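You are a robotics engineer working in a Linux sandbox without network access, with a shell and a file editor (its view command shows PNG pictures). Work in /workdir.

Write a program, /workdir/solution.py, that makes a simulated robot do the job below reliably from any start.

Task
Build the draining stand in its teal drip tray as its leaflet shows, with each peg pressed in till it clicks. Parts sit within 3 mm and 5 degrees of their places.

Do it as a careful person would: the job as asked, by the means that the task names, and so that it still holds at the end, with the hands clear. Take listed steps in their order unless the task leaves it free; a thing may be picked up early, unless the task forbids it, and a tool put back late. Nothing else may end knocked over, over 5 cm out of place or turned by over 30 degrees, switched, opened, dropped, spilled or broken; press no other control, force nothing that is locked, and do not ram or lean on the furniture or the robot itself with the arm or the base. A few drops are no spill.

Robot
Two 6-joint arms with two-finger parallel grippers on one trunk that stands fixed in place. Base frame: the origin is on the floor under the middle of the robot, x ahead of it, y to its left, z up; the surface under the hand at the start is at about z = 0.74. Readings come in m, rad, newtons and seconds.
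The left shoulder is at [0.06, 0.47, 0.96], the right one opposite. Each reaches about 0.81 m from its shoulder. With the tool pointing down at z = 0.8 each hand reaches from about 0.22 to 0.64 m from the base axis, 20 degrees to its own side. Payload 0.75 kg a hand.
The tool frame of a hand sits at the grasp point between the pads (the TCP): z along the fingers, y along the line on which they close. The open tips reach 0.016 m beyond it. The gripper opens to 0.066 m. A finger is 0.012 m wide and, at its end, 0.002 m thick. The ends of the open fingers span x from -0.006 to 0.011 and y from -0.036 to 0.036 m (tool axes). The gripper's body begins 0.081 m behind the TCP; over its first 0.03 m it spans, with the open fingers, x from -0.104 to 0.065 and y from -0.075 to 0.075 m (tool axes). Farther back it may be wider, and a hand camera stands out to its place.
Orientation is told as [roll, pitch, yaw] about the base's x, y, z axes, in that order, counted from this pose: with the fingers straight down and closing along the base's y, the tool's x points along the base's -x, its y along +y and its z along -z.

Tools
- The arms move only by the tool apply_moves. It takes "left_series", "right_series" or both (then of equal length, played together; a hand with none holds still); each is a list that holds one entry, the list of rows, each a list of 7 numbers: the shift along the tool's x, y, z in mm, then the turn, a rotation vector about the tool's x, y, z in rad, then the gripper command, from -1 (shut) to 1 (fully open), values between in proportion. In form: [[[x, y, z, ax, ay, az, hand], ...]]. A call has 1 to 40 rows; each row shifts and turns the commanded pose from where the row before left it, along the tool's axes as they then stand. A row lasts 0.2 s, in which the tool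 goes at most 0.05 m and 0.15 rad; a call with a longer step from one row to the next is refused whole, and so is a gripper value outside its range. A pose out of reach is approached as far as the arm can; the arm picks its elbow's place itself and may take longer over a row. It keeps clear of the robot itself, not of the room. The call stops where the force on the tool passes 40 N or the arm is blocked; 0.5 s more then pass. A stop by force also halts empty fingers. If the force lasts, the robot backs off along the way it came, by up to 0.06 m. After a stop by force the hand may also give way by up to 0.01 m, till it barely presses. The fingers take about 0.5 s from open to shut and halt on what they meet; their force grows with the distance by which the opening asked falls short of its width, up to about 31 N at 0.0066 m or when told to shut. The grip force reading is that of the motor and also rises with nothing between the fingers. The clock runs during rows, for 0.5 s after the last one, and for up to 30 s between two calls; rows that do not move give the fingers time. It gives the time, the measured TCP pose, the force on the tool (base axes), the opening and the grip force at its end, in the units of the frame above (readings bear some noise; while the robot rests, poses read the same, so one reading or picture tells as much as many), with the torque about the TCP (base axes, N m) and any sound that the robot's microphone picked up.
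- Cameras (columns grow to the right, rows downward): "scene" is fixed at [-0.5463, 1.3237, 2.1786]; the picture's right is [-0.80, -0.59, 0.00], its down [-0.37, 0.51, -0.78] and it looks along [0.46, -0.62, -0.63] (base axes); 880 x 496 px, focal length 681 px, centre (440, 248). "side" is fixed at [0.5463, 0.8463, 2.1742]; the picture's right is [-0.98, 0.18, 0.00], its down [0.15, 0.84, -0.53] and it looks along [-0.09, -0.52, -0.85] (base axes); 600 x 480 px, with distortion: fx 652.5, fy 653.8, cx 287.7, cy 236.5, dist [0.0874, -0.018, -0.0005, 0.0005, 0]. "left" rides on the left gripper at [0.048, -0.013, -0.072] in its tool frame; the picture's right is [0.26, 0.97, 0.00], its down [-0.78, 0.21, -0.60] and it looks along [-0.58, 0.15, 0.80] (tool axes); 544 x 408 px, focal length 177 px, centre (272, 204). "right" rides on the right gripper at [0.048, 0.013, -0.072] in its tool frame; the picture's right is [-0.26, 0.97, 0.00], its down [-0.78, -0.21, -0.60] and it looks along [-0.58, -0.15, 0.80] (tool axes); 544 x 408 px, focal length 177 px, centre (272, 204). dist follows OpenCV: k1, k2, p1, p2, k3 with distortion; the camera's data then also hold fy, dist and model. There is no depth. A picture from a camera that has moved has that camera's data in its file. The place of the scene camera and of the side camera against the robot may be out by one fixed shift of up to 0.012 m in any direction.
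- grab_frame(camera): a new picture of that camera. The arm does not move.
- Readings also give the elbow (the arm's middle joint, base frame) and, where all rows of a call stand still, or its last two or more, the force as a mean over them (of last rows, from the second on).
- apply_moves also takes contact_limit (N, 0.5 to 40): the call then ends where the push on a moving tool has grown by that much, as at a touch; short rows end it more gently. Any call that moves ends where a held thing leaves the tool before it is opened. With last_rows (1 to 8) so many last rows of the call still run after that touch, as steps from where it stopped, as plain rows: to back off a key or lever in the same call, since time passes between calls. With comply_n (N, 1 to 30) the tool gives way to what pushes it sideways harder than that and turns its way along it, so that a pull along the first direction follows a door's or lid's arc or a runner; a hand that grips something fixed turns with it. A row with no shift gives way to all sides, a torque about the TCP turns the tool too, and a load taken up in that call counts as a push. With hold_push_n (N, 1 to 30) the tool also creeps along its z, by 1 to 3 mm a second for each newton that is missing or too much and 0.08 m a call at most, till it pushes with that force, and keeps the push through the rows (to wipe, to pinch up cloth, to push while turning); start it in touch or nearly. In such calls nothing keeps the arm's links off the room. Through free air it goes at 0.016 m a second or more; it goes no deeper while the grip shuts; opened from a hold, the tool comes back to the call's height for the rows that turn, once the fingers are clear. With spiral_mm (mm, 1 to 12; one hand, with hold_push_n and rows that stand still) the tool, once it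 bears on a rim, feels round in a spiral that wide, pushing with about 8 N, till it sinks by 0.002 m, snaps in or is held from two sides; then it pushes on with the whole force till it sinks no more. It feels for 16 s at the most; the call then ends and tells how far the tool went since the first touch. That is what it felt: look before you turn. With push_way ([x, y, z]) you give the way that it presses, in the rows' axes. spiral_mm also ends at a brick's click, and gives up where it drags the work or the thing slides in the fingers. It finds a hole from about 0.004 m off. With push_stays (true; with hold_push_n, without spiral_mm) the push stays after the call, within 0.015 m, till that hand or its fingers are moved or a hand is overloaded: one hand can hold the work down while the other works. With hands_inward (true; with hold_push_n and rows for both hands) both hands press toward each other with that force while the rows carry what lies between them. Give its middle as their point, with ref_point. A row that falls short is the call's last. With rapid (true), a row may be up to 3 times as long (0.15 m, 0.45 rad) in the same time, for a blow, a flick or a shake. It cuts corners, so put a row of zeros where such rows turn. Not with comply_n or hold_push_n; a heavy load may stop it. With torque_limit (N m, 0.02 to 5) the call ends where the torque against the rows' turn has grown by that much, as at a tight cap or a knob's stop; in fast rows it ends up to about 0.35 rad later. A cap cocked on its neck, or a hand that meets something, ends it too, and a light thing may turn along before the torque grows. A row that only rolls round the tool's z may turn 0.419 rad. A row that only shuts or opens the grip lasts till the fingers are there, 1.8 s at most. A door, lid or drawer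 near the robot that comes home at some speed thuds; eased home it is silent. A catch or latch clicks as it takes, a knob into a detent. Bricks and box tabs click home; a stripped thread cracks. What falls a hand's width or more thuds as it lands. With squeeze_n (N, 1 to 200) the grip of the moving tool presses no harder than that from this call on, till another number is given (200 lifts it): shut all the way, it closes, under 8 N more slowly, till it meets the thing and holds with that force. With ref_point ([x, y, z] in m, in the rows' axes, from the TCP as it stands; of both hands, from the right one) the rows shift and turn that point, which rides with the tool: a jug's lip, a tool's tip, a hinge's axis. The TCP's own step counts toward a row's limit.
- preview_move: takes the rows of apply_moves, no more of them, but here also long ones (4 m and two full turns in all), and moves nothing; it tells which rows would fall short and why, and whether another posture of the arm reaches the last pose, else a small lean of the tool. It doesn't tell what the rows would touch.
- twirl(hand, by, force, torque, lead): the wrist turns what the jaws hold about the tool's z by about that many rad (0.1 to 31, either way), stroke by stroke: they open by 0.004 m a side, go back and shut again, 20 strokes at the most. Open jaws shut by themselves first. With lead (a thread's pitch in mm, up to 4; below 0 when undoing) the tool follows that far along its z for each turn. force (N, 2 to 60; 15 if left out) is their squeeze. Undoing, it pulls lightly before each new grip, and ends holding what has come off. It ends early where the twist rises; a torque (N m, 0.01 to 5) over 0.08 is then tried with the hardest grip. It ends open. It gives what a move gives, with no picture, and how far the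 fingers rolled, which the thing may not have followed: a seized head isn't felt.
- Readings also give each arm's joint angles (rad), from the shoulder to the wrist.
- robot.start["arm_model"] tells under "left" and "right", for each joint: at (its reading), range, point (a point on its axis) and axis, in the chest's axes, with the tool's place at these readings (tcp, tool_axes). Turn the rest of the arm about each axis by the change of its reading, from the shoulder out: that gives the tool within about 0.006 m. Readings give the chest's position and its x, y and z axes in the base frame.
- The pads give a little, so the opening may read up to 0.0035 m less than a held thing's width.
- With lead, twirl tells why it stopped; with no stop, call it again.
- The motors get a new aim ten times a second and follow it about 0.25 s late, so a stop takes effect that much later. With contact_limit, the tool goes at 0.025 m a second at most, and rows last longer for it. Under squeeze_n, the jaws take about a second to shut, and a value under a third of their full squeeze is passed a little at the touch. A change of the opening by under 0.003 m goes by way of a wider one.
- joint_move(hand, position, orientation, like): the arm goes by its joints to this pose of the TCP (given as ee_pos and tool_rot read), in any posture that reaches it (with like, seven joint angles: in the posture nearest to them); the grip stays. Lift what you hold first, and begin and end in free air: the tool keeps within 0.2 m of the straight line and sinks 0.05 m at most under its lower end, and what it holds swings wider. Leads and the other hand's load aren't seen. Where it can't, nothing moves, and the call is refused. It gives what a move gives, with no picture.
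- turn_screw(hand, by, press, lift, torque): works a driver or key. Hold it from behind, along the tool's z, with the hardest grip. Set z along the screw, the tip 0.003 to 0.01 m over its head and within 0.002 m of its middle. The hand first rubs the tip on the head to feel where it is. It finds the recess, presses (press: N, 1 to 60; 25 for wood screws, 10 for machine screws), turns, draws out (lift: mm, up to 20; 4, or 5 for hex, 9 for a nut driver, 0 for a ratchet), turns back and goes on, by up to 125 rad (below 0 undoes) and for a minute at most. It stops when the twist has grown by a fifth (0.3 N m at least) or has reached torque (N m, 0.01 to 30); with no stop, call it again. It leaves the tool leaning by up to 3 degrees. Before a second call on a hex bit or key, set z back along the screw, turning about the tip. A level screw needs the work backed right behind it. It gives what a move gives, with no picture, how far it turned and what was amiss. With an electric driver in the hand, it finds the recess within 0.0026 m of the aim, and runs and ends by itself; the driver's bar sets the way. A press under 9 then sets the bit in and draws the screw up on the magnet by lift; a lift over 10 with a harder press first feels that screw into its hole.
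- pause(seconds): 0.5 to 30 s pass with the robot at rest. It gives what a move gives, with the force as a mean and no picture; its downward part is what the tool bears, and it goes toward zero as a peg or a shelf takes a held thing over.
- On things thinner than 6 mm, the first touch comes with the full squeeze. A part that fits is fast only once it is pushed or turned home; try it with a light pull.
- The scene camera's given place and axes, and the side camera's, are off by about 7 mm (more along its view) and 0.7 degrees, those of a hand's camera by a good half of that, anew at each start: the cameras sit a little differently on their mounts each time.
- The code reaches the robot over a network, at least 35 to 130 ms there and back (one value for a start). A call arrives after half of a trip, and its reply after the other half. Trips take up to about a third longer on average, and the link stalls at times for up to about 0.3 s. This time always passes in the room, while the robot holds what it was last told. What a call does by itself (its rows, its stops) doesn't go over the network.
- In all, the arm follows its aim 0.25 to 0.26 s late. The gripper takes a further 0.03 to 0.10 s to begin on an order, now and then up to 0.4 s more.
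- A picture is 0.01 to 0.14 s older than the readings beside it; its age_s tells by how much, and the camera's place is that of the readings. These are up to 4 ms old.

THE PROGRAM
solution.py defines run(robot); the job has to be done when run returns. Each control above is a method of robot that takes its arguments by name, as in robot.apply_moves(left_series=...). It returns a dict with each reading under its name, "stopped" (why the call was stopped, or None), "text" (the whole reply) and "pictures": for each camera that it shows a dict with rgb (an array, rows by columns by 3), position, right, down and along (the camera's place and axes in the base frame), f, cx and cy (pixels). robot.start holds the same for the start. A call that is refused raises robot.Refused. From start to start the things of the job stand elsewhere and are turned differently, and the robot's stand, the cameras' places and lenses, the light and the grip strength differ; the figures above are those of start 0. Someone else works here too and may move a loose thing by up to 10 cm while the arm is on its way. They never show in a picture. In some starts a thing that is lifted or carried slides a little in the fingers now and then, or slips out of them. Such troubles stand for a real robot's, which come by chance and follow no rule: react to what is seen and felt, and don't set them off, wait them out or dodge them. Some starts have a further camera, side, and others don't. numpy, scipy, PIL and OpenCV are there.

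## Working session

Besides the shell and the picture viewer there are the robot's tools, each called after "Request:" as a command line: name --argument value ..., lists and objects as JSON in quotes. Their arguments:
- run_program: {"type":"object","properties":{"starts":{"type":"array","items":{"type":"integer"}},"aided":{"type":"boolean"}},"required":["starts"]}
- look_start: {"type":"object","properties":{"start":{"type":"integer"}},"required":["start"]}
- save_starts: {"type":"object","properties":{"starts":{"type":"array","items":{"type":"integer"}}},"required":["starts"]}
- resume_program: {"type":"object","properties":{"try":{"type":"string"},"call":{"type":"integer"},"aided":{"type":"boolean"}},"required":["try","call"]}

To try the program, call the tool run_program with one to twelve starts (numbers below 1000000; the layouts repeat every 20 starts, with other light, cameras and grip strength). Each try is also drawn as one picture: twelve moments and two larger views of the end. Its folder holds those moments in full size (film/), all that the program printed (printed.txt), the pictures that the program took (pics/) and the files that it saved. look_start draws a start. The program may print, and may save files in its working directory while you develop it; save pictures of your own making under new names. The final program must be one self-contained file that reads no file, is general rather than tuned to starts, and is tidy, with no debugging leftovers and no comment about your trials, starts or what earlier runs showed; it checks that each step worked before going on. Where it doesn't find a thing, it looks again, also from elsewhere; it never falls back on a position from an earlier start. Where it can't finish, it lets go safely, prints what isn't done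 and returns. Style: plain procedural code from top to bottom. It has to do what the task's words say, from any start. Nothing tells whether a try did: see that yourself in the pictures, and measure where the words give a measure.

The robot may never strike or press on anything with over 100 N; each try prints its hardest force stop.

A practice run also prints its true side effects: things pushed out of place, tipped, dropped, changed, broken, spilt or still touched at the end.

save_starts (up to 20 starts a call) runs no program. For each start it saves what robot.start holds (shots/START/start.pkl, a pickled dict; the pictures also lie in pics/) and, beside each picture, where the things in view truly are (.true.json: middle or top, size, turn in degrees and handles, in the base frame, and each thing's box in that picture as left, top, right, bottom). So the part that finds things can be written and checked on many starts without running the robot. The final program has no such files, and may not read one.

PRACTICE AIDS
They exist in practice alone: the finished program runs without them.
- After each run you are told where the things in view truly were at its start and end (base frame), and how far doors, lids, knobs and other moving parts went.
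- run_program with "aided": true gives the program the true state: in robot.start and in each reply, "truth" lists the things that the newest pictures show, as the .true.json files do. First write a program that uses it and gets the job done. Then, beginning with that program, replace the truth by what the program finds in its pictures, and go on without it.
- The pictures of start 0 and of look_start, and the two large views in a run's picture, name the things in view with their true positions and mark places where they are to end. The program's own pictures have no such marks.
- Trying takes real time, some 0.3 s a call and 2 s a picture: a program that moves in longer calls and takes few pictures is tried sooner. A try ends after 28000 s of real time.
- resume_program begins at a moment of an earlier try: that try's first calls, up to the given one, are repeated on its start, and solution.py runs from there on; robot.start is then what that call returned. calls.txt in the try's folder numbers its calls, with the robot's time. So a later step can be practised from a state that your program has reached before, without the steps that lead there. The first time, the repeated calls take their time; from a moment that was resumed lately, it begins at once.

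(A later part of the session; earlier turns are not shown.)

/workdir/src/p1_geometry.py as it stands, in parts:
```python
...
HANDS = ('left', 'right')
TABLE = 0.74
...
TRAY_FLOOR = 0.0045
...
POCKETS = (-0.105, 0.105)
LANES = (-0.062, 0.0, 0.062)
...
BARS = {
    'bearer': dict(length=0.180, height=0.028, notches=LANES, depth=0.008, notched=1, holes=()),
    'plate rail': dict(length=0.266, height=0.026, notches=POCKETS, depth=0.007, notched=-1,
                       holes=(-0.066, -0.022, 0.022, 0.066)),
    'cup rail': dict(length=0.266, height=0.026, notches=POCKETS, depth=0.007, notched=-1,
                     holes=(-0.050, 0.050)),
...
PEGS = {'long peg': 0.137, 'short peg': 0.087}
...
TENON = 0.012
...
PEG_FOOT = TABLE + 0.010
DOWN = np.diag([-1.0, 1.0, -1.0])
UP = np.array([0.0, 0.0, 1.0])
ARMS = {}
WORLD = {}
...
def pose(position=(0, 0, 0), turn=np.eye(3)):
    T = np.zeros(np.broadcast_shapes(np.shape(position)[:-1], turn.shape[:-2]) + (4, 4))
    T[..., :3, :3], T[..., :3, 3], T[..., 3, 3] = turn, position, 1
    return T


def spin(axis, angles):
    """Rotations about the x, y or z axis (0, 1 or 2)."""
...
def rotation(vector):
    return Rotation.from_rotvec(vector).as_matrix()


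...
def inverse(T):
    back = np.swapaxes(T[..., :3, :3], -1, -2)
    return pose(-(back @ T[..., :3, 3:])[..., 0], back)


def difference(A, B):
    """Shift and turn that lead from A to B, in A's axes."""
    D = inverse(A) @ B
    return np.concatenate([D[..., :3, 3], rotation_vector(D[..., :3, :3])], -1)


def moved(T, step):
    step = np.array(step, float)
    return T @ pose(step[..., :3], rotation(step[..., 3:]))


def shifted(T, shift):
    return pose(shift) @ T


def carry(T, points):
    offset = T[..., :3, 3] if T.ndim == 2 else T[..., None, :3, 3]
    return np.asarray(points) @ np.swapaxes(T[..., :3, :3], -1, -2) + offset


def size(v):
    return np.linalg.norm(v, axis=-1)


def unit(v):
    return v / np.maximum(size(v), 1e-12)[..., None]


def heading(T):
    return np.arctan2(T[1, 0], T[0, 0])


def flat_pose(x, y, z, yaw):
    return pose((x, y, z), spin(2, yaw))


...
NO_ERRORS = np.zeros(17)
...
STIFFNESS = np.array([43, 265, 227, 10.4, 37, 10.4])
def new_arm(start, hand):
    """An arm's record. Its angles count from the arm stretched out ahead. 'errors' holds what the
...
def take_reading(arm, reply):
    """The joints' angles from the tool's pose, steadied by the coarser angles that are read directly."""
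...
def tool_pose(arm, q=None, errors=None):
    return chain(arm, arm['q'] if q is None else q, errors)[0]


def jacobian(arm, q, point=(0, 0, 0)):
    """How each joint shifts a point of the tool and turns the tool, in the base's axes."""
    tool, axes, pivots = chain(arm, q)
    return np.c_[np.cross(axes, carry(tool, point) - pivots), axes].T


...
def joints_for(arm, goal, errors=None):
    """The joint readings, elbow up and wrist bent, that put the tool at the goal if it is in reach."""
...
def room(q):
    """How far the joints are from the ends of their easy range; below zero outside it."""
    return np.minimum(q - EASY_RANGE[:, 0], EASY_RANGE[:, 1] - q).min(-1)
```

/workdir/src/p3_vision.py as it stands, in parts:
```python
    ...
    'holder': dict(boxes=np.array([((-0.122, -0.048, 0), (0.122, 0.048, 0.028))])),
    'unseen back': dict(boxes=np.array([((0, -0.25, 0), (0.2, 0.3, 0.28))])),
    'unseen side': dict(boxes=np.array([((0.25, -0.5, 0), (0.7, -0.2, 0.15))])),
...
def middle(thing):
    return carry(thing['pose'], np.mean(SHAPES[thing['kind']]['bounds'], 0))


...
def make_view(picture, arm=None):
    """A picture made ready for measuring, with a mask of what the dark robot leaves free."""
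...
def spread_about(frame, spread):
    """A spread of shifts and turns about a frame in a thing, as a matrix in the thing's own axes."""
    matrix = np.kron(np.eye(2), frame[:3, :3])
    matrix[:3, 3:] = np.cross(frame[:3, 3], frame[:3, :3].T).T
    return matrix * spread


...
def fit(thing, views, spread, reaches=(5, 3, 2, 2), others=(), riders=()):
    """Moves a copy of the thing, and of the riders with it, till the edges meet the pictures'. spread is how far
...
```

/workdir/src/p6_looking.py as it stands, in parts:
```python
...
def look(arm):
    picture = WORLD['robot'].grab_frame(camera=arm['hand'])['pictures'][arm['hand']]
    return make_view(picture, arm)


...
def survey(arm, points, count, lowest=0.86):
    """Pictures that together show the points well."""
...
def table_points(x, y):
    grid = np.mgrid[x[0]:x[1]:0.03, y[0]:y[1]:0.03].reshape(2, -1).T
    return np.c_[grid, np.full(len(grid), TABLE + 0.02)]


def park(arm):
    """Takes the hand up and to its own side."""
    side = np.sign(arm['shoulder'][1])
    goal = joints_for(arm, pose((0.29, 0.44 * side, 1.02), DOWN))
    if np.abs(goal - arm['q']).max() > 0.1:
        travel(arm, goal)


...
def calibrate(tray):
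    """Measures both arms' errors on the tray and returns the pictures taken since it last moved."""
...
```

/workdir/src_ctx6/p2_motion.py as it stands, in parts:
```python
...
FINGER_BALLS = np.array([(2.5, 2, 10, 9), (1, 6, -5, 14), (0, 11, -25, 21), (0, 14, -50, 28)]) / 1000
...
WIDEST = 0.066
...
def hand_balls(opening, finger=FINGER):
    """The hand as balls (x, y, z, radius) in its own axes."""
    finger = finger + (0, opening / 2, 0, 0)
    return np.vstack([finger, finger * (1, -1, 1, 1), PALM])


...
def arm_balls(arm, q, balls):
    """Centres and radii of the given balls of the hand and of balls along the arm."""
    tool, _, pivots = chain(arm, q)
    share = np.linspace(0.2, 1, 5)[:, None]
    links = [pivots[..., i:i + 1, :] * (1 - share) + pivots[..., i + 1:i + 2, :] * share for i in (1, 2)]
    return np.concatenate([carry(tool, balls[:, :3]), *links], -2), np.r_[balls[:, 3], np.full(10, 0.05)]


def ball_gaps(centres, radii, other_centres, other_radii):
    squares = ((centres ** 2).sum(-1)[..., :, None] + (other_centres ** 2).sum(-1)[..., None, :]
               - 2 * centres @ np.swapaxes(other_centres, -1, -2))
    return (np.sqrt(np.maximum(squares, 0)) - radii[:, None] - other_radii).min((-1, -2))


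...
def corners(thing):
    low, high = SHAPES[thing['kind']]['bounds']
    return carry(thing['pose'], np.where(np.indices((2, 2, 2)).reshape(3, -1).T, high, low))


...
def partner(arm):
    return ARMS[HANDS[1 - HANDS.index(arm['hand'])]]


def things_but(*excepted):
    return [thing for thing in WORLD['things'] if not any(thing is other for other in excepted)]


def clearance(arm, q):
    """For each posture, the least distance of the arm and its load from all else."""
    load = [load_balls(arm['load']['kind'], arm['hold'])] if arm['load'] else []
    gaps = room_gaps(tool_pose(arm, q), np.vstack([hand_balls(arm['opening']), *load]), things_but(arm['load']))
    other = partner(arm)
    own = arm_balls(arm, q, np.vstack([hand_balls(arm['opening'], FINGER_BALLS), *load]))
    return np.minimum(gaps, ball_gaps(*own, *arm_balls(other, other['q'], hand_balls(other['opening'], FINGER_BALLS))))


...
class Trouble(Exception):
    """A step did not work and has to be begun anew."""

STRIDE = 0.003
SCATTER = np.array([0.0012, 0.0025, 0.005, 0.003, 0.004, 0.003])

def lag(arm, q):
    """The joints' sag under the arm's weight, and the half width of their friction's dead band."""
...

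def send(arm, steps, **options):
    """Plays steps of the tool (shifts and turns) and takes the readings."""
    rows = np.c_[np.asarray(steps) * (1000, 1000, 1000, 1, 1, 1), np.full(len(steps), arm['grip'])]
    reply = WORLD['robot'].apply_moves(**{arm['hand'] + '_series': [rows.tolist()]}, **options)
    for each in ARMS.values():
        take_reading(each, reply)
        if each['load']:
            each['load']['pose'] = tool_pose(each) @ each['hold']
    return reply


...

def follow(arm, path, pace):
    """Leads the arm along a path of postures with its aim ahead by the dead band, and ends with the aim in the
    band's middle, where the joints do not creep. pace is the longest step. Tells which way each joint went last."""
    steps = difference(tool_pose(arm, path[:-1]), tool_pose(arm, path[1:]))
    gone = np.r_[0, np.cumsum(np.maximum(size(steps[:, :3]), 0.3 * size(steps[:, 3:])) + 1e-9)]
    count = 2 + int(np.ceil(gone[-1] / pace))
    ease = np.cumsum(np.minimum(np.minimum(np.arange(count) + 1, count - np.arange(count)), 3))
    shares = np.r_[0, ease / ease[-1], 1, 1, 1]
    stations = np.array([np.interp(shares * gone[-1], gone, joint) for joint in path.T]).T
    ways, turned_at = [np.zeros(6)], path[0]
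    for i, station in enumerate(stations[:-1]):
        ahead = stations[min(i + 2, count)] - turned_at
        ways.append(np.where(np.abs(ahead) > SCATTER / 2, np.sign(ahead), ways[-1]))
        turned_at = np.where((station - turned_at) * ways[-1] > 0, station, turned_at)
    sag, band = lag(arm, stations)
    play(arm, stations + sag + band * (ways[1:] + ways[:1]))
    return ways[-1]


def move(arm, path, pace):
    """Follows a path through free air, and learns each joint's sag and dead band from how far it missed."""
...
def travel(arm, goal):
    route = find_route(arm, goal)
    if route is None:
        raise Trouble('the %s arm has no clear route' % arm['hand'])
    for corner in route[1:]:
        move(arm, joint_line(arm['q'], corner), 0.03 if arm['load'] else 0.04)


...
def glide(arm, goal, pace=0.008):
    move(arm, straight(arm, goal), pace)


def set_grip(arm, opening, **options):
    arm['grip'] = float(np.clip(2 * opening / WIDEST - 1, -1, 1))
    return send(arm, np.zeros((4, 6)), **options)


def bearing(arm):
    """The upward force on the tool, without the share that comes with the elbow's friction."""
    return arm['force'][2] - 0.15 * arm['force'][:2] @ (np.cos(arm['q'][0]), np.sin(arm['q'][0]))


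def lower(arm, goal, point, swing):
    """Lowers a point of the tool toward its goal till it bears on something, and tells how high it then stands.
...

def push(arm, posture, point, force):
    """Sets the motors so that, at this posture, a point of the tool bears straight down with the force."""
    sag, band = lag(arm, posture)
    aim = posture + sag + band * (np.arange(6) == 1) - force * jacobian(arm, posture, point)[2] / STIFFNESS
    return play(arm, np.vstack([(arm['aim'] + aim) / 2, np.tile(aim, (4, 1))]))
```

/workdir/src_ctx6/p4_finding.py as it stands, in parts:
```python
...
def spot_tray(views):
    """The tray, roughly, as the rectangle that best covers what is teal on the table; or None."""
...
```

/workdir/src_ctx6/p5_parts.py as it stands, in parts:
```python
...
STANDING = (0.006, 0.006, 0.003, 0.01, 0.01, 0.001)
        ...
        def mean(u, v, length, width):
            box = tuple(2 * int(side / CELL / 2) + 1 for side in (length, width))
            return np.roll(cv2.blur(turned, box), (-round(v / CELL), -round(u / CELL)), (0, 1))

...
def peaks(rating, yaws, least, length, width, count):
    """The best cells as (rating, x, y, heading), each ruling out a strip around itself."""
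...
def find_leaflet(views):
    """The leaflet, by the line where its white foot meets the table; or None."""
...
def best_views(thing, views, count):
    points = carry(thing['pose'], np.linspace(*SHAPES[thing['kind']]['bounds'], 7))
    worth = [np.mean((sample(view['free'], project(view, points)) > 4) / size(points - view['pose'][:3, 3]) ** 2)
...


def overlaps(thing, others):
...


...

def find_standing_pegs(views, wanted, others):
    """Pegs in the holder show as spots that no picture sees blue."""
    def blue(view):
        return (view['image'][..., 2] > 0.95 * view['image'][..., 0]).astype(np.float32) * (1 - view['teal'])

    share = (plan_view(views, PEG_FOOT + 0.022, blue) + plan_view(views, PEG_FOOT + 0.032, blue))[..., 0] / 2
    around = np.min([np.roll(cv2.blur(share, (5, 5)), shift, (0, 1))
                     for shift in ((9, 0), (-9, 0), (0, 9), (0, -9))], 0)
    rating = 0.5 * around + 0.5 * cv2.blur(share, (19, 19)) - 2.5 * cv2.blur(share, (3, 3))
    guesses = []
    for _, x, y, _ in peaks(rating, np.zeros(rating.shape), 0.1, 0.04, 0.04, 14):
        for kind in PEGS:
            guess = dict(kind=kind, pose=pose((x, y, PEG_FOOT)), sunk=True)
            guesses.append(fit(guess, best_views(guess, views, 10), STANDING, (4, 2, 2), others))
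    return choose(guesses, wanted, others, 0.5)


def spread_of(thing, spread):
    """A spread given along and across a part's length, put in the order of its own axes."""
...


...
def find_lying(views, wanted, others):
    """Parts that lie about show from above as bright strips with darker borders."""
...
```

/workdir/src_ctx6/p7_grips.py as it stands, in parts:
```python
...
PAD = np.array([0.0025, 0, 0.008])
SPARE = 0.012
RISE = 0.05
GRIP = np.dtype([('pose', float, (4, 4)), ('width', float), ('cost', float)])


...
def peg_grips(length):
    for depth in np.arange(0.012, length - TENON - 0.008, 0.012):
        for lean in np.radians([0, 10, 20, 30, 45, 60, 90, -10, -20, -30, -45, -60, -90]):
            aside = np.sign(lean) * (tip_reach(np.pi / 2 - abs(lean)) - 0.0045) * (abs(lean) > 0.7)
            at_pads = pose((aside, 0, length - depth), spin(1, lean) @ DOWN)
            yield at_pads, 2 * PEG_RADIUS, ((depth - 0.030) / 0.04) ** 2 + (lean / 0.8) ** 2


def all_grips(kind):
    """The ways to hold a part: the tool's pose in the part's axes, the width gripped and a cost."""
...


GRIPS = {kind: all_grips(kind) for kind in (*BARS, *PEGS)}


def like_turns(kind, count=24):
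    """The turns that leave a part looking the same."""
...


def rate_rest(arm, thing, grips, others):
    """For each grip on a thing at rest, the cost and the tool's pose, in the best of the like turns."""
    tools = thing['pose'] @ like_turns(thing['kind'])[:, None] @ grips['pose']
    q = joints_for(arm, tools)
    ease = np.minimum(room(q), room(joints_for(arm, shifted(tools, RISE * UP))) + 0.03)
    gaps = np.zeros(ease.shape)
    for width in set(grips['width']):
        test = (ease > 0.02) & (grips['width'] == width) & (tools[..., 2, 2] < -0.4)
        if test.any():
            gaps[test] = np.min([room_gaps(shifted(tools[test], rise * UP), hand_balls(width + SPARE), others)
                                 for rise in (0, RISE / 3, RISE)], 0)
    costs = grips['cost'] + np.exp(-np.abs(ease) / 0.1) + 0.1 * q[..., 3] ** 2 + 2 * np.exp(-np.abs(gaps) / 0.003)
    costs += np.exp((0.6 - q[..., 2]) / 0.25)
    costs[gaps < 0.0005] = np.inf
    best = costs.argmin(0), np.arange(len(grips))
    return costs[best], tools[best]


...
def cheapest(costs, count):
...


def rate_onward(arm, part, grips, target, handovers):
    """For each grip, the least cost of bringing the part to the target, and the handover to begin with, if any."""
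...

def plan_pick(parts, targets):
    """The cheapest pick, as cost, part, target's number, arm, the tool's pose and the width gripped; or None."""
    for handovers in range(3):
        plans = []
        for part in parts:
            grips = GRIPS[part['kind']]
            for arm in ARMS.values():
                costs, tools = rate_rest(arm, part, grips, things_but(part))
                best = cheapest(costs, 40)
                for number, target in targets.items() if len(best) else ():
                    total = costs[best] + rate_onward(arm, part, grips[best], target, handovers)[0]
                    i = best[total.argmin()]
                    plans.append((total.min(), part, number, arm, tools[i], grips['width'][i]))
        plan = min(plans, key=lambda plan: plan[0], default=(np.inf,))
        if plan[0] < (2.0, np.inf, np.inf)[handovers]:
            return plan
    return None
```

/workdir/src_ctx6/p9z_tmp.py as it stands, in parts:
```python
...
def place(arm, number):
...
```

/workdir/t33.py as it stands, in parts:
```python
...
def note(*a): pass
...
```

```bash
cd /workdir && rm src/p9z_tmp.py && python3 - <<'EOF'
p='src/p2_motion.py';s=open(p).read()
s=s.replace('''    return np.minimum(gaps, ball_gaps(*own, *arm_balls(other, other['q'], hand_balls(other['opening'], FINGER_BALLS))))
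''','''    between = ball_gaps(*own, *arm_balls(other, other['q'], hand_balls(other['opening'], FINGER_BALLS)))
    behind_elbow = 0.11 + (arm['lengths'][1] * np.cos(q[:, 1]) + 0.06 * np.sin(q[:, 1])) * np.abs(np.sin(q[:, 0]))
    return np.min([gaps, between, behind_elbow], 0)
''')
a=s.index('def send(');b=s.index('def follow(')
s=s[:a]+'''def send(arm, steps):
    """Plays steps of the tool (shifts and turns), takes the readings and listens for a click."""
    rows = np.c_[steps * (1000, 1000, 1000, 1, 1, 1), np.full(len(steps), arm['grip'])]
    reply = WORLD['robot'].apply_moves(**{arm['hand'] + '_series': [rows.tolist()]})
    WORLD['click'] |= any(sound in reply.get('heard', '') for sound in ('snap', 'click'))
    for each in ARMS.values():
        take_reading(each, reply)
        if each['load']:
            each['load']['pose'] = tool_pose(each) @ each['hold']
    hindrance = reply['stopped'] or next((key for key in reply if 'out of reach' in key), None)
    if hindrance:
        arm['aim'] = arm['q'].copy()
        arm['doubt'][:, 0, 0] += 0.008 ** 2
        raise Trouble('the %s arm was stopped: %s' % (arm['hand'], hindrance))


def lose(part):
    WORLD['things'] = things_but(part)
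    WORLD['lost'].append(part)
    part.pop('slot', None)
    part.pop('sunk', None)


def feel_loads():
    for arm in ARMS.values():
        if arm['load'] and arm['opening'] < arm['width'] - 0.007:
            part, arm['load'] = arm['load'], None
            lose(part)
            raise Trouble('the %s has slipped out of the fingers' % part['kind'])


def play(arm, aims):
    """Sends the motors through a series of aims, one to a row."""
    poses = tool_pose(arm, np.vstack([arm['aim'], aims]), NO_ERRORS)
    steps = difference(poses[:-1], poses[1:])
    parts = np.ceil(np.maximum(size(steps[:, :3]) / 0.049, size(steps[:, 3:]) / 0.149) + 1e-9).astype(int)
    steps = np.repeat(steps / parts[:, None], parts, axis=0)
    for first in range(0, len(steps), 40):
        send(arm, steps[first:first + 40])
    arm['aim'] = aims[-1].copy()
    feel_loads()


'''+s[b:]
s=s.replace('''def set_grip(arm, opening, **options):
    arm['grip'] = float(np.clip(2 * opening / WIDEST - 1, -1, 1))
    return send(arm, np.zeros((4, 6)), **options)
''','''def set_grip(arm, opening):
    arm['grip'] = float(np.clip(2 * opening / WIDEST - 1, -1, 1))
    send(arm, np.zeros((4, 6)))
''')
import re
s=re.sub(r"        note\('    low'.*\n","",s)
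a=s.index('def push(')
s=s[:a]+'''def push(arm, posture, point, force):
    """Sets the motors so that, at this posture, a point of the tool bears on what it touches with the force."""
    sag, band = lag(arm, posture)
    aim = posture + sag + band * (np.arange(6) == 1) + force @ jacobian(arm, posture, point)[:3] / STIFFNESS
    play(arm, np.vstack([(arm['aim'] + aim) / 2, np.tile(aim, (4, 1))]))


def ease_off(arm):
    play(arm, np.tile(arm['q'] + lag(arm, arm['q'])[0], (3, 1)))


def back_off(arm):
    """Takes the hand out of close quarters by the clearest of a few straight ways."""
    tool, ways = tool_pose(arm), []
    inward = unit((arm['shoulder'] - tool[:3, 3]) * (1, 1, 0))
    for way in (UP, -tool[:3, 2], unit(UP - tool[:3, 2]), unit(2 * UP + inward), inward):
        path = joints_for(arm, shifted(tool, np.linspace(0, RISE, 11)[:, None] * way))
        if room(path).min() > min(-0.1, room(path[0]) - 0.02) and np.abs(np.diff(path, axis=0)).max() < 0.3:
            gaps = clearance(arm, path)
            ways.append((gaps.mean() + 4 * gaps[1:].min() + 0.004 * (way is UP), path))
    if ways and clearance(arm, arm['q'][None])[0] < 0.015:
        move(arm, max(ways, key=lambda way: way[0])[1], 0.008)
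'''
s=s.replace("STRIDE = 0.003\n","RISE = 0.05\nSTRIDE = 0.003\n")
open(p,'w').write(s)

p='src/p3_vision.py';s=open(p).read()
s=s.replace("""    'unseen back':""","""    'platform': dict(boxes=np.array([((-0.3, -0.6, 0), (0.17, 0.6, 0.095))])),
    'unseen back':""")
open(p,'w').write(s)

p='src/p7_grips.py';s=open(p).read()
s=s.replace("RISE = 0.05\n","")
s=s.replace("[0, 10, 20, 30, 45, 60, 90, -10, -20, -30, -45, -60, -90]","[0, -10, -20, -30, -45, -60, -90, 10, 60, 90]")
s=s.replace("((depth - 0.030) / 0.04) ** 2 + (lean / 0.8) ** 2","((depth - 0.030) / 0.04) ** 2 + ((lean + 0.25) / 0.8) ** 2 + 0.5 * (lean > 0)")
s=s.replace('''GRIPS = {kind: all_grips(kind) for kind in (*BARS, *PEGS)}
''','''def fingertip(turn):
    """The point of the shut fingers that is lowest when the tool is turned so."""
    return pose((0.0025 - 0.0055 * np.clip(turn[2, 0] / 0.14, -1, 1), 0, 0.016))


def peg_presses(length):
    for lean in np.radians([0, -10, -20, -30, -45, 10, 20, 30]):
        turn = spin(1, lean) @ DOWN
        yield pose((0, 0, length), turn) @ inverse(fingertip(turn)), 0.0, (lean / 0.5) ** 2


GRIPS = {kind: all_grips(kind) for kind in (*BARS, *PEGS)}
PRESSES = {kind: np.array(list(peg_presses(length)), GRIP) for kind, length in PEGS.items()}
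''')
s=s.replace('''    costs += np.exp((0.6 - q[..., 2]) / 0.25)
''','''    costs += np.exp((0.6 - q[..., 2]) / 0.25) + WORLD['chance'].uniform(0, 0.5 * WORLD['setbacks'], costs.shape)
''')
a=s.index('def plan_pick')
s=s[:a]+'''def plan_pick(parts):
    """The cheapest pick, as part, arm, the tool's pose and the width gripped."""
    for handovers in range(3):
        plans = [(np.inf,)]
        for part in parts:
            grips = GRIPS[part['kind']]
            for arm in ARMS.values():
                costs, tools = rate_rest(arm, part, grips, things_but(part))
                best = cheapest(costs, 40)
                for target in targets_for(part).values() if len(best) else ():
                    total = costs[best] + rate_onward(arm, part, grips[best], target, handovers)[0]
                    i = best[total.argmin()]
                    plans.append((total.min(), part, arm, tools[i], grips['width'][i]))
        cost, *plan = min(plans, key=lambda plan: plan[0])
        if cost < (2.5, np.inf, np.inf)[handovers]:
            note('PLAN', plan[0]['kind'], plan[0].get('number'), plan[1]['hand'], 'cost', cost, 'handovers', handovers)
            return plan
    raise Trouble('no hand can bring a %s to its place' % parts[0]['kind'])
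'''
open(p,'w').write(s)
EOF
cat > src/p65_stand.py <<'EOF'


# ---------------------------------------------------------------- the stand

def stand_slots():
    """The places in the leaflet's order. A seat is a pose in the tray's axes; a peg's slot names its rail and hole."""
    slots = [dict(kind='bearer', seat=flat_pose(x, 0, TRAY_FLOOR + 0.014, np.pi / 2)) for x in POCKETS]
    slots += [dict(kind=kind, seat=pose((0, y, TRAY_FLOOR + 0.026)))
              for kind, y in zip(('plate rail', 'plate rail', 'cup rail'), LANES)]
    for kind, rail in (('long peg', 4), ('short peg', 3), ('short peg', 2)):
        slots += [dict(kind=kind, seat=shifted(slots[rail]['seat'], (x, 0, 0.013 - TENON)), rail=rail, hole=hole)
                  for hole, x in enumerate(BARS[slots[rail]['kind']]['holes'])]
    return slots


SLOTS = stand_slots()
ENTRY = {'bearer': 0.008, 'plate rail': 0.015, 'cup rail': 0.015, 'long peg': TENON, 'short peg': TENON}


def placed():
    return {thing['slot']: thing for thing in WORLD['things'] if 'slot' in thing}


def unfinished():
    """The slots that are empty or hold a peg that has not clicked."""
    done = [slot for slot, part in placed().items() if part['kind'] in BARS or part.get('clicked')]
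    return [slot for slot in range(len(SLOTS)) if slot not in done]


def free_slots(kind):
    return [slot for slot in range(len(SLOTS)) if SLOTS[slot]['kind'] == kind and slot not in placed()]


def slot_pose(slot):
    return WORLD['tray']['pose'] @ SLOTS[slot]['seat']


def set_tray(T):
    WORLD['tray']['pose'] = flat_pose(*T[:2, 3], TABLE, heading(T))
    for part in placed().values():
        part['pose'] = WORLD['tray']['pose'] @ part['seat']


def settle(part, slot):
    part.update(slot=slot, seat=inverse(WORLD['tray']['pose']) @ part['pose'], sunk=part['kind'] in PEGS)


def nearest_like(part, target):
    ways = target @ like_turns(part['kind'], 360)
    return ways[np.argmax(np.einsum('kij,ij->k', ways[:, :3, :3], part['pose'][:3, :3]))]


def misfit(part, target):
    """How far the part's corners are from where they belong, at most."""
    return size(corners(part) - corners(dict(part, pose=nearest_like(part, target)))).max()


def hole_under(peg):
    """The free slot in whose hole the peg's tip stands, if any."""
    for slot in free_slots(peg['kind']):
        off = carry(inverse(slot_pose(slot)), peg['pose'][:3, 3])
        if size(off[:2]) < 0.005 and abs(off[2]) < 0.009 and peg['pose'][2, 2] > 0.95:
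            return slot
    return None


def hole_cost(peg, slot):
    """How unlikely the peg is to click in this hole. The pegs fit a rail's holes in the order in which they
    stand in the holder, counted from either end of the rail; holes that gave no click are put back."""
    rail = SLOTS[slot]['rail']
    last = len(BARS[SLOTS[rail]['kind']]['holes']) - 1
    pairs = [(other['number'] % 4, SLOTS[at]['hole']) for at, other in [*placed().items(), (slot, peg)]
             if SLOTS[at].get('rail') == rail]
    in_order = all(number == hole for number, hole in pairs) or all(number == last - hole for number, hole in pairs)
    return peg['tried'].count(slot) + 1.5 * (not in_order) + 0.3 * (rail != (3, 2, 4)[peg['number'] // 4 % 3])


def targets_for(part):
    """The poses of the slots that the part may go to next."""
    costs = {slot: hole_cost(part, slot) if part['kind'] in PEGS else 0 for slot in free_slots(part['kind'])}
    return {slot: slot_pose(slot) for slot, cost in costs.items() if cost == min(costs.values())}
EOF
cat > src/p8_handling.py <<'EOF'


# ---------------------------------------------------------------- watching parts

IN_HAND = (0.002, 0.0007, 0.002, 0.004, 0.03, 0.006)
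SLIDES = np.array([(x, 0, z, 0, turn, 0) for x in np.arange(-3, 4) for z in np.arange(-3, 4) for turn in np.arange(-4, 5)])
ON_TABLE = (0.006, 0.006, 0.002, 0.004, 0.004, 0.03)
IN_PLACE = (0.001, 0.001, 0.0005, 0.002, 0.002, 0.006)


def see_stand(views):
    """Measures anew where the tray stands, together with the bars in it."""
    bars = [part for part in placed().values() if part['kind'] in BARS]
    found = fit(WORLD['tray'], views, ON_TABLE, (6, 4, 2, 2), WORLD['things'], bars)
    note('stand', found['met'], found['marks'], difference(WORLD['tray']['pose'], found['pose']) * 1000)
    if found['met'] < 0.45 or found['marks'] < 12:
        WORLD['tray']['doubted'] = True
        raise Trouble('the tray is not where it was')
    set_tray(found['pose'])
    return found['pose']


def see_slot(slot, view):
    """Where this picture shows a slot to be; a hole is measured on its own rail."""
    tray = see_stand([view])
    if 'rail' not in SLOTS[slot]:
        return tray @ SLOTS[slot]['seat']
    rail, seat = placed()[SLOTS[slot]['rail']], SLOTS[SLOTS[slot]['rail']]['seat']
    found = fit(dict(rail, pose=tray @ rail['seat']), [view], IN_PLACE, (3, 2, 2), things_but(rail))
    hole = (nearest_like(dict(rail, pose=tray @ seat), found['pose']) @ inverse(seat) @ SLOTS[slot]['seat'])[:3, 3]
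    note('hole', found['met'], found['marks'], (hole - (tray @ SLOTS[slot]['seat'])[:3, 3]) * 1000)
    return pose(hole, tray[:3, :3])


def fit_resting(part, views):
    about_middle = spread_about(pose(carry(inverse(part['pose']), middle(part))),
                                spread_of(part, (0.005, 0.005, 0.002, 0.004, 0.006, 0.02)))
    found = fit(part, views, STANDING if part.get('sunk') else about_middle, (6, 4, 2, 2), WORLD['things'])
    note('part', found['met'], found['marks'], difference(part['pose'], found['pose']) * 1000)
    return found


def see_part(part, view, may_be_hidden=False):
    """Measures anew where a part is. One that is not seen is lost, unless a hand holds it."""
    found = fit_resting(part, [view])
    if found['met'] > 0.5 and found['marks'] >= 8:
        part['pose'] = found['pose']
    elif not (may_be_hidden and found['marks'] < 20):
        if not any(arm['load'] is part for arm in ARMS.values()):
            lose(part)
        raise Trouble('the %s is not where it was' % part['kind'])


def see_load(arm, view):
    """Measures how the held part sits in the fingers, where it may have slid or swung."""
    load, tool = arm['load'], tool_pose(arm, view['q'])
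    pads, fits = tool @ pose(PAD), []
    for far, enough in ((0, 0.85), (1, 0.6), (2, 0.55), (3, 0.5), (4, 0.4)):
        for step in SLIDES[np.abs(SLIDES).sum(1) == far] * (0.004, 0, 0.004, 0, 0.07, 0):
            guess = dict(load, pose=moved(pads, step) @ pose(-PAD) @ arm['hold'])
            found = fit(guess, [view], spread_about(inverse(guess['pose']) @ pads, IN_HAND), (4, 2, 2), things_but(load))
            fits.append((found['met'] * min(1, found['marks'] / 15) - 0.03 * far, found))
        rating, found = max(fits, key=lambda each: each[0])
        if rating > enough:
            note('load', far, found['met'], found['marks'], difference(arm['hold'], inverse(tool) @ found['pose']) * 1000)
            arm['hold'], load['pose'] = inverse(tool) @ found['pose'], found['pose']
            return
    raise Trouble('the %s is not seen in the hand' % load['kind'])


# ---------------------------------------------------------------- picking and handing over

def squared(part, hold):
    """The hold once the pads have drawn the part to their middle and lie flat on it."""
    if part['kind'] in PEGS:
        across = unit(np.cross(hold[:3, 2], np.cross((0, 1, 0), hold[:3, 2])))
    else:
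        across = max(hold[:3, :3].T, key=lambda axis: abs(axis[1]))
    hold = pose(PAD, rotation(np.cross(across, (0, np.sign(across[1]), 0)))) @ pose(-PAD) @ hold
    return shifted(hold, (0, -hold[1, 3], 0))


def close_on(arm, part, width):
    set_grip(arm, 0)
    note('closed', arm['opening'] * 1000, 'of', width * 1000)
    if not width - 0.005 < arm['opening'] < width + 0.003:
        set_grip(arm, width + SPARE)
        raise Trouble('the fingers missed the ' + part['kind'])
    arm.update(load=part, hold=squared(part, inverse(tool_pose(arm)) @ part['pose']), width=width)


def let_go(arm):
    arm['load'] = None
    set_grip(arm, arm['width'] + 0.008)


def close_in(arm, part, grip, way):
    """Brings the open fingers round a part in stages, and looks at it before and after each."""
    see_part(part, look(arm))
    for distance in (0.026, 0):
        glide(arm, shifted(part['pose'] @ grip, distance * way))
        see_part(part, look(arm), may_be_hidden=True)
    note('miss', difference(part['pose'] @ grip, tool_pose(arm)) * 1000)


def pick(part, arm, tool, width):
    park(partner(arm))
    set_grip(arm, width + SPARE)
    travel(arm, joints_for(arm, shifted(tool, RISE * UP)))
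    close_in(arm, part, inverse(part['pose']) @ tool, UP)
    close_on(arm, part, width)
    part.setdefault('home', part['pose'])
    part['sunk'] = False
    glide(arm, shifted(tool_pose(arm), RISE * UP))
    see_load(arm, look(arm))


def hand_over(giver, meeting, grip, width):
    taker, part = partner(giver), giver['load']
    set_grip(taker, width + SPARE)
    travel(giver, joints_for(giver, meeting @ inverse(giver['hold'])))
    see_load(giver, look(giver))
    back = -(part['pose'] @ grip)[:3, 2]
    travel(taker, joints_for(taker, shifted(part['pose'] @ grip, RISE * back)))
    close_in(taker, part, grip, back)
    close_on(taker, part, width)
    let_go(giver)
    glide(giver, moved(tool_pose(giver), (0, 0, -RISE, 0, 0, 0)))
    park(giver)
    see_load(taker, look(taker))


def bring(arm, targets):
    """Carries the held part to a place over the handiest of the targets, by way of the other hand if need be.
    Tells which arm then holds it, and the target's key."""
    part = arm['load']
    for handovers in (1, 2, 1, 0):
        grip = np.array([(inverse(arm['hold']), arm['width'], 0)], GRIP)
        ways = {key: rate_onward(arm, part, grip, target, handovers) for key, target in targets.items()}
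        key = min(ways, key=lambda key: ways[key][0][0])
        (cost,), (first,) = ways[key]
        note('BRING', key, arm['hand'], 'cost', cost, 'handover' if first else 'direct')
        if first:
            hand_over(arm, *first)
            arm = partner(arm)
        elif np.isfinite(cost):
            tool = rate_rest(arm, dict(part, pose=targets[key]), grip, things_but(part))[1][0]
            travel(arm, joints_for(arm, shifted(tool, RISE * UP)))
            return arm, key
    raise Trouble('the %s cannot be brought to its place' % part['kind'])


# ---------------------------------------------------------------- setting parts in

def align(arm, slot):
    """Looks at the held part and at its slot, and tells the pose that the part has to reach."""
    view = look(arm)
    see_load(arm, view)
    return nearest_like(arm['load'], see_slot(slot, view))


def insert(arm, slot):
    """Lowers the held part into its slot, anew if it lands on an edge. Tells how high it then stands."""
    part = arm['load']
    is_peg = part['kind'] in PEGS
    target, height = align(arm, slot), ENTRY[part['kind']]
    for swing in (0.002, 0.002, 0.003, 0.003, 0.004):
        glide(arm, shifted(target, (height + 0.008) * UP) @ inverse(arm['hold']))
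        lower(arm, align(arm, slot), arm['hold'], (swing, swing, 0 if is_peg else 6 * swing))
        if is_peg:
            push(arm, arm['q'], arm['hold'][:3, 3], -7 * UP)
        target = align(arm, slot)
        height = (part['pose'] - target)[2, 3]
        note('HEIGHT', difference(target, part['pose']) * 1000, 'F', bearing(arm), 'click', WORLD['click'])
        if height < (0.0085 if is_peg else 0.0025) or is_peg and WORLD['click']:
            return height
        ease_off(arm)
    raise Trouble('the %s does not go into its place' % part['kind'])


def release(arm, slot):
    ease_off(arm)
    settle(arm['load'], slot)
    let_go(arm)
    glide(arm, shifted(tool_pose(arm), RISE * UP))


def place_bar(arm, slot):
    bar = arm['load']
    insert(arm, slot)
    bar['unchecked'] = True
    release(arm, slot)
    check_bar(bar, [look(arm)])


def check_bar(bar, views):
    """Keeps a bar that was set down as placed only if the pictures show it seated."""
    slot = bar.pop('slot')
    del bar['unchecked']
    target = see_stand(views) @ SLOTS[slot]['seat']
    found = fit_resting(bar, views)
    note('SEATED', slot, misfit(found, target) * 1000, difference(nearest_like(found, target), found['pose']) * 1000)
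    if found['met'] < 0.5:
        lose(bar)
        raise Trouble('the %s is not seen in its place' % bar['kind'])
    bar['pose'] = found['pose']
    if misfit(bar, target) > 0.0045:
        raise Trouble('the %s is not seated' % bar['kind'])
    bar['pose'] = nearest_like(bar, flat_pose(*bar['pose'][:2, 3], slot_pose(slot)[2, 3], heading(bar['pose'])))
    settle(bar, slot)


def press(arm, point, forces):
    """Pushes a point of the tool down harder and harder, and keeps it from swerving, till a click is heard."""
    posture, start, total = arm['q'].copy(), carry(tool_pose(arm), point), np.zeros(3)
    for force in forces:
        off = carry(tool_pose(arm), point) - start
        note('  press', force, off * 1000, 'F', bearing(arm), WORLD['click'])
        if WORLD['click'] or size(off[:2]) > 0.005 or off[2] < -0.009:
            break
        total += off * (1, 1, 0)
        push(arm, posture, point, -force * (UP + off * (1, 1, 0) / 0.075) - 150 * total)
    ease_off(arm)


def place_peg(arm, slot):
    """Sets the held peg into a hole and presses it. One that drops to the bottom without a click is drawn out again."""
    peg, WORLD['click'] = arm['load'], False
    height = insert(arm, slot)
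    press(arm, arm['hold'][:3, 3], (10, 13, 16))
    note('PEG', peg['number'], 'slot', slot, 'height', height * 1000, 'click', WORLD['click'])
    if WORLD['click'] or height > 0.002:
        peg['clicked'] = WORLD['click']
        peg['pose'] = shifted(nearest_like(peg, slot_pose(slot)), (0, 0, 0 if peg['clicked'] else 0.004))
        release(arm, slot)
    else:
        peg['tried'].append(slot)
        glide(arm, shifted(tool_pose(arm), RISE * UP))
        see_load(arm, look(arm))


def press_home(peg):
    """Presses on the head of a peg that stands in a hole, with the fingertips."""
    ways = []
    for arm in ARMS.values():
        costs, tools = rate_rest(arm, peg, PRESSES[peg['kind']], things_but(peg))
        costs += 0.3 * np.abs(joints_for(arm, tools) - arm['q']).sum(1)
        ways.append((costs.min(), arm, tools[costs.argmin()]))
    cost, arm, tool = min(ways, key=lambda way: way[0])
    if not np.isfinite(cost):
        raise Trouble('no hand can press on the ' + peg['kind'])
    park(partner(arm))
    set_grip(arm, 0.03)
    travel(arm, joints_for(arm, shifted(tool, 0.02 * UP)))
    view, slot, tip = look(arm), peg['slot'], fingertip(tool)
    head = pose(carry(see_slot(slot, view), (0, 0, PEGS[peg['kind']])), tool[:3, :3])
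    see_part(peg, view)
    head[:2, 3] = carry(peg['pose'], (0, 0, PEGS[peg['kind']]))[:2]
    set_grip(arm, 0.003)
    glide(arm, shifted(head, 0.010 * UP) @ inverse(tip))
    WORLD['click'] = False
    height = lower(arm, head, tip, (0, 0, 0))
    press(arm, tip[:3, 3], range(8, 31 if height > 0.002 else 21, 3))
    note('PRESSED', peg['number'], 'slot', slot, 'height', height * 1000, 'click', WORLD['click'])
    if WORLD['click']:
        peg.update(clicked=True, seat=SLOTS[slot]['seat'], pose=slot_pose(slot))
    else:
        peg['tried'].append(peg.pop('slot'))
    glide(arm, shifted(tool_pose(arm), 0.03 * UP))
EOF
cat > src/p9_job.py <<'EOF'


# ---------------------------------------------------------------- finding things, and finding them again

def look_over(points, count):
    """Pictures of the points, taken by the nearer arms from above all that may stand on the table."""
    views = []
    for arm in sorted(ARMS.values(), key=lambda arm: arm is not WORLD['busy']):
        near = points[size(points - arm['shoulder']) < size(points - partner(arm)['shoulder']) + 0.1]
        if len(near) > 0.3 * len(points):
            park(partner(arm))
            views += survey(arm, near, max(3, round(count * len(near) / len(points))), 0.925)
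    return views


def around(thing, reach):
    x, y, _ = middle(thing)
    return table_points((max(x - reach, 0.22), min(x + reach, 0.72)), (max(y - reach, -0.52), min(y + reach, 0.6)))


def find_tray_again():
    tray = WORLD['tray']
    views = look_over(around(tray, 0.2), 5)
    bars = [part for part in placed().values() if part['kind'] in BARS]
    fits = []
    for guess in filter(None, (dict(tray), spot_tray(views))):
        set_tray(nearest_like(dict(kind='tray', pose=tray['pose']), guess['pose']))
        fits.append(fit(tray, views, (0.015, 0.015, 0.001, 0.002, 0.002, 0.08), (12, 8, 4, 2, 2), WORLD['things'], bars))
    set_tray(max(fits, key=lambda found: found['met'])['pose'])
    see_stand(views)
    tray['doubted'] = False


def locate(views):
    """Finds in the pictures what is lost: pegs that stand in the holder or in a hole, and parts that lie about."""
    def wanted():
        return [part['kind'] for part in WORLD['lost']]

    def take(found):
        for each in found:
            alike = [part for part in WORLD['lost'] if part['kind'] == each['kind']]
            part = min(alike, key=lambda part: size(middle(part) - middle(each)) if 'pose' in part else 9)
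            part.update(pose=each['pose'], sunk=each.get('sunk', False))
            WORLD['lost'] = [other for other in WORLD['lost'] if other is not part]
            WORLD['things'].append(part)
            note('FOUND', part['kind'], middle(part) * 1000, 'met', each['met'], 'up', part['pose'][2, :3] * 10)
            if part['sunk'] and hole_under(part) is not None:
                settle(part, hole_under(part))

    if any(kind in PEGS for kind in wanted()):
        holes = [slot_pose(slot) for kind in set(wanted()) & set(PEGS) for slot in free_slots(kind)
                 if SLOTS[slot]['rail'] in placed()]
        take(find_standing_pegs(views, wanted(), WORLD['things'], holes))
    if wanted():
        take(find_lying(views, wanted(), WORLD['things']))


def number_pegs():
    """Numbers the pegs row by row toward the long ones, and notes where their holder stands."""
    pegs = [thing for thing in WORLD['things'] if thing['kind'] in PEGS]
    feet = np.array([peg['pose'][:2, 3] for peg in pegs])
    centre = feet.mean(0)
    along = np.linalg.svd(feet - centre)[2][0]
    along *= np.sign(sum((foot - centre) @ along for foot, peg in zip(feet, pegs) if peg['kind'] == 'long peg'))
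    order = np.argsort((feet - centre) @ (along + 0.4 * along[::-1] * (1, -1)))
    for number, i in enumerate(order):
        pegs[i]['number'] = number
    WORLD['things'].append(dict(kind='holder', pose=flat_pose(*centre, TABLE, np.arctan2(along[1], along[0]))))


def find_lost():
    """Looks for what is lost round where it was last and, if that has failed, all over the table."""
    part = WORLD['lost'][0]
    near = 'pose' in part and WORLD['setbacks'] % 3 != 2
    points = around(part, 0.2) if near else table_points((0.22, 0.72), (-0.52, 0.6))
    views = look_over(points, 7 if near else 16)
    if near and size(middle(part) - middle(WORLD['tray'])) < 0.2:
        see_stand(views)
    locate(views)
    if any(other is part for other in WORLD['lost']):
        raise Trouble('the %s is not found' % part['kind'])


def get_ready():
    """Finds the tray, measures the arms on it and looks over the table."""
    robot, platform = WORLD['robot'], dict(kind='platform', pose=pose((0, 0, TABLE)))
    unseen = [dict(kind='unseen back', pose=pose((0.62, 0, TABLE), spin(1, 0.3))), dict(kind='unseen side', pose=platform['pose'])]
    WORLD['things'] = [platform, *unseen]
    tray = spot_tray([make_view(robot.grab_frame(camera=name)['pictures'][name]) for name in robot.start['pictures']])
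    tray = tray or spot_tray(look_over(table_points((0.22, 0.72), (-0.4, 0.4)), 6))
    if tray is None:
        raise Trouble('the tray is not found')
    unseen[0]['pose'][0, 3] = corners(tray)[:, 0].max() + 0.04
    WORLD['things'].append(tray)
    views = calibrate(tray)
    if tray['pose'][:3, 1] @ (tray['pose'][:3, 3] - ARMS['right']['shoulder']) < 0:
        tray['pose'] = tray['pose'] @ pose(turn=spin(2, np.pi))
    views += survey(ARMS['right'], table_points((0.24, 0.68), (-0.48, -0.05)), 6, 0.9)
    park(ARMS['right'])
    views += survey(ARMS['left'], table_points((0.22, 0.70), (-0.1, 0.58)), 10)
    WORLD.update(tray=tray, things=[platform, tray, find_leaflet(views) or unseen[0]],
                 lost=[dict(kind=slot['kind'], tried=[]) for slot in SLOTS])
    locate(views)


# ---------------------------------------------------------------- the job

def next_step():
    """Does whatever is due next, going by what is known of the table."""
    if 'tray' not in WORLD:
        return get_ready()
    kind = SLOTS[unfinished()[0]]['kind']
    loaded = [arm for arm in ARMS.values() if arm['load']]
    unchecked = [part for part in placed().values() if part.get('unchecked')]
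    unpressed = [part for slot, part in placed().items() if slot in unfinished()]
    if WORLD['tray'].get('doubted'):
        find_tray_again()
    elif loaded:
        if WORLD['setbacks']:
            see_load(loaded[0], look(loaded[0]))
        arm, slot = bring(loaded[0], targets_for(loaded[0]['load']))
        (place_peg if kind in PEGS else place_bar)(arm, slot)
    elif WORLD['lost']:
        find_lost()
    elif not any(thing['kind'] == 'holder' for thing in WORLD['things']):
        number_pegs()
    elif unchecked:
        check_bar(unchecked[0], look_over(around(unchecked[0], 0.1), 3))
    elif unpressed:
        press_home(unpressed[0])
    else:
        parts = [thing for thing in WORLD['things'] if thing['kind'] == kind and 'slot' not in thing]
        if kind in PEGS:
            parts = [sorted(parts, key=lambda peg: peg['number'])[WORLD['setbacks'] // 3 % len(parts)]]
        pick(*plan_pick(parts))


def recover():
    """Brings both hands to a safe state after a step has failed. A peg that may stick in a hole is left there."""
    feel_loads()
    for arm in ARMS.values():
        if arm['load'] and arm['load']['kind'] in PEGS and hole_under(arm['load']) is not None:
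            arm['load']['clicked'] = WORLD['click']
            release(arm, hole_under(arm['load']))
        elif not arm['load'] and arm['opening'] > 0.005:
            set_grip(arm, (arm['grip'] + 1) * WIDEST / 2)
    for arm in sorted(ARMS.values(), key=lambda arm: arm['load'] is not None):
        back_off(arm)


def put_down(arm):
    """Sets the held part down where it was first picked up or, failing that, straight below."""
    part = arm['load']
    attempt(lambda: bring(arm, {'home': part['home']}))
    for arm in ARMS.values():
        if arm['load']:
            tools = shifted(tool_pose(arm), np.arange(0, 0.3, 0.005)[:, None] * -UP)
            clear = np.cumprod(clearance(arm, joints_for(arm, tools)) > 0.005)
            glide(arm, tools[max(clear.sum() - 1, 0)])
            lower(arm, shifted(part['pose'], -0.06 * UP), arm['hold'], (0, 0, 0))
            let_go(arm)
            back_off(arm)


def attempt(step):
    """Tells whether a step went through; if not, prints why."""
    try:
        step()
        return True
    except (Trouble, WORLD['robot'].Refused) as trouble:
        print('Setback:', trouble)
        return False


def inspect():
    """Looks at the stand from a few places and prints what is not seen in its place."""
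    views = look_over(around(WORLD['tray'], 0.12), 4)
    tray = see_stand(views)
    for slot, part in placed().items():
        found = fit_resting(part, views)
        note('FINAL', slot, misfit(found, tray @ SLOTS[slot]['seat']) * 1000)
        if found['met'] < 0.4 or misfit(found, tray @ SLOTS[slot]['seat']) > 0.005:
            print('A %s is not seen in its place.' % part['kind'])


def run(robot):
    WORLD.clear()
    WORLD.update(robot=robot, chance=np.random.default_rng(1), things=[], lost=[], click=False, setbacks=0, busy=None)
    ARMS.update({hand: new_arm(robot.start, hand) for hand in HANDS})
    work()


def work():
    for _ in range(120):
        left = len(unfinished())
        if left == 0 or WORLD['setbacks'] > 10:
            break
        if not attempt(next_step):
            WORLD['setbacks'] += 1
            attempt(recover) or attempt(recover)
        elif len(unfinished()) < left:
            WORLD['setbacks'] = 0
    for arm in ARMS.values():
        if arm['load']:
            attempt(lambda: put_down(arm))
    if unfinished():
        print('Not done:', ', '.join(SLOTS[slot]['kind'] for slot in unfinished()))
    elif attempt(inspect):
        print('The stand is built, and every peg has clicked.')
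    for arm in ARMS.values():
        attempt(lambda: park(arm))
EOF
python3 - <<'EOF'
p='/workdir/src/p5_parts.py';s=open(p).read()
s=s.replace('''def find_standing_pegs(views, wanted, others):
    """Pegs in the holder show as spots that no picture sees blue."""''','''def find_standing_pegs(views, wanted, others, holes):
    """Pegs stand in one of the given holes, or in the holder, where they show as spots that no picture sees blue."""''')
s=s.replace('''    guesses = []
    for _, x, y, _ in peaks(rating, np.zeros(rating.shape), 0.1, 0.04, 0.04, 14):
        for kind in PEGS:
            guess = dict(kind=kind, pose=pose((x, y, PEG_FOOT)), sunk=True)
            guesses.append(fit(guess, best_views(guess, views, 10), STANDING, (4, 2, 2), others))
''','''    spots = [pose((x, y, PEG_FOOT)) for _, x, y, _ in peaks(rating, np.zeros(rating.shape), 0.1, 0.04, 0.04, 14)]
    guesses = [dict(kind=kind, pose=foot, sunk=True) for foot in spots + holes for kind in PEGS]
    guesses = [fit(guess, best_views(guess, views, 10), STANDING, (4, 2, 2), others)
               for guess in guesses if not overlaps(guess, others)]
''')
open(p,'w').write(s)
EOF
ls src
```

```text
p1_geometry.py
p2_motion.py
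p3_vision.py
p4_finding.py
p5_parts.py
p65_stand.py
p6_looking.py
p7_grips.py
p8_handling.py
p9_job.py
```

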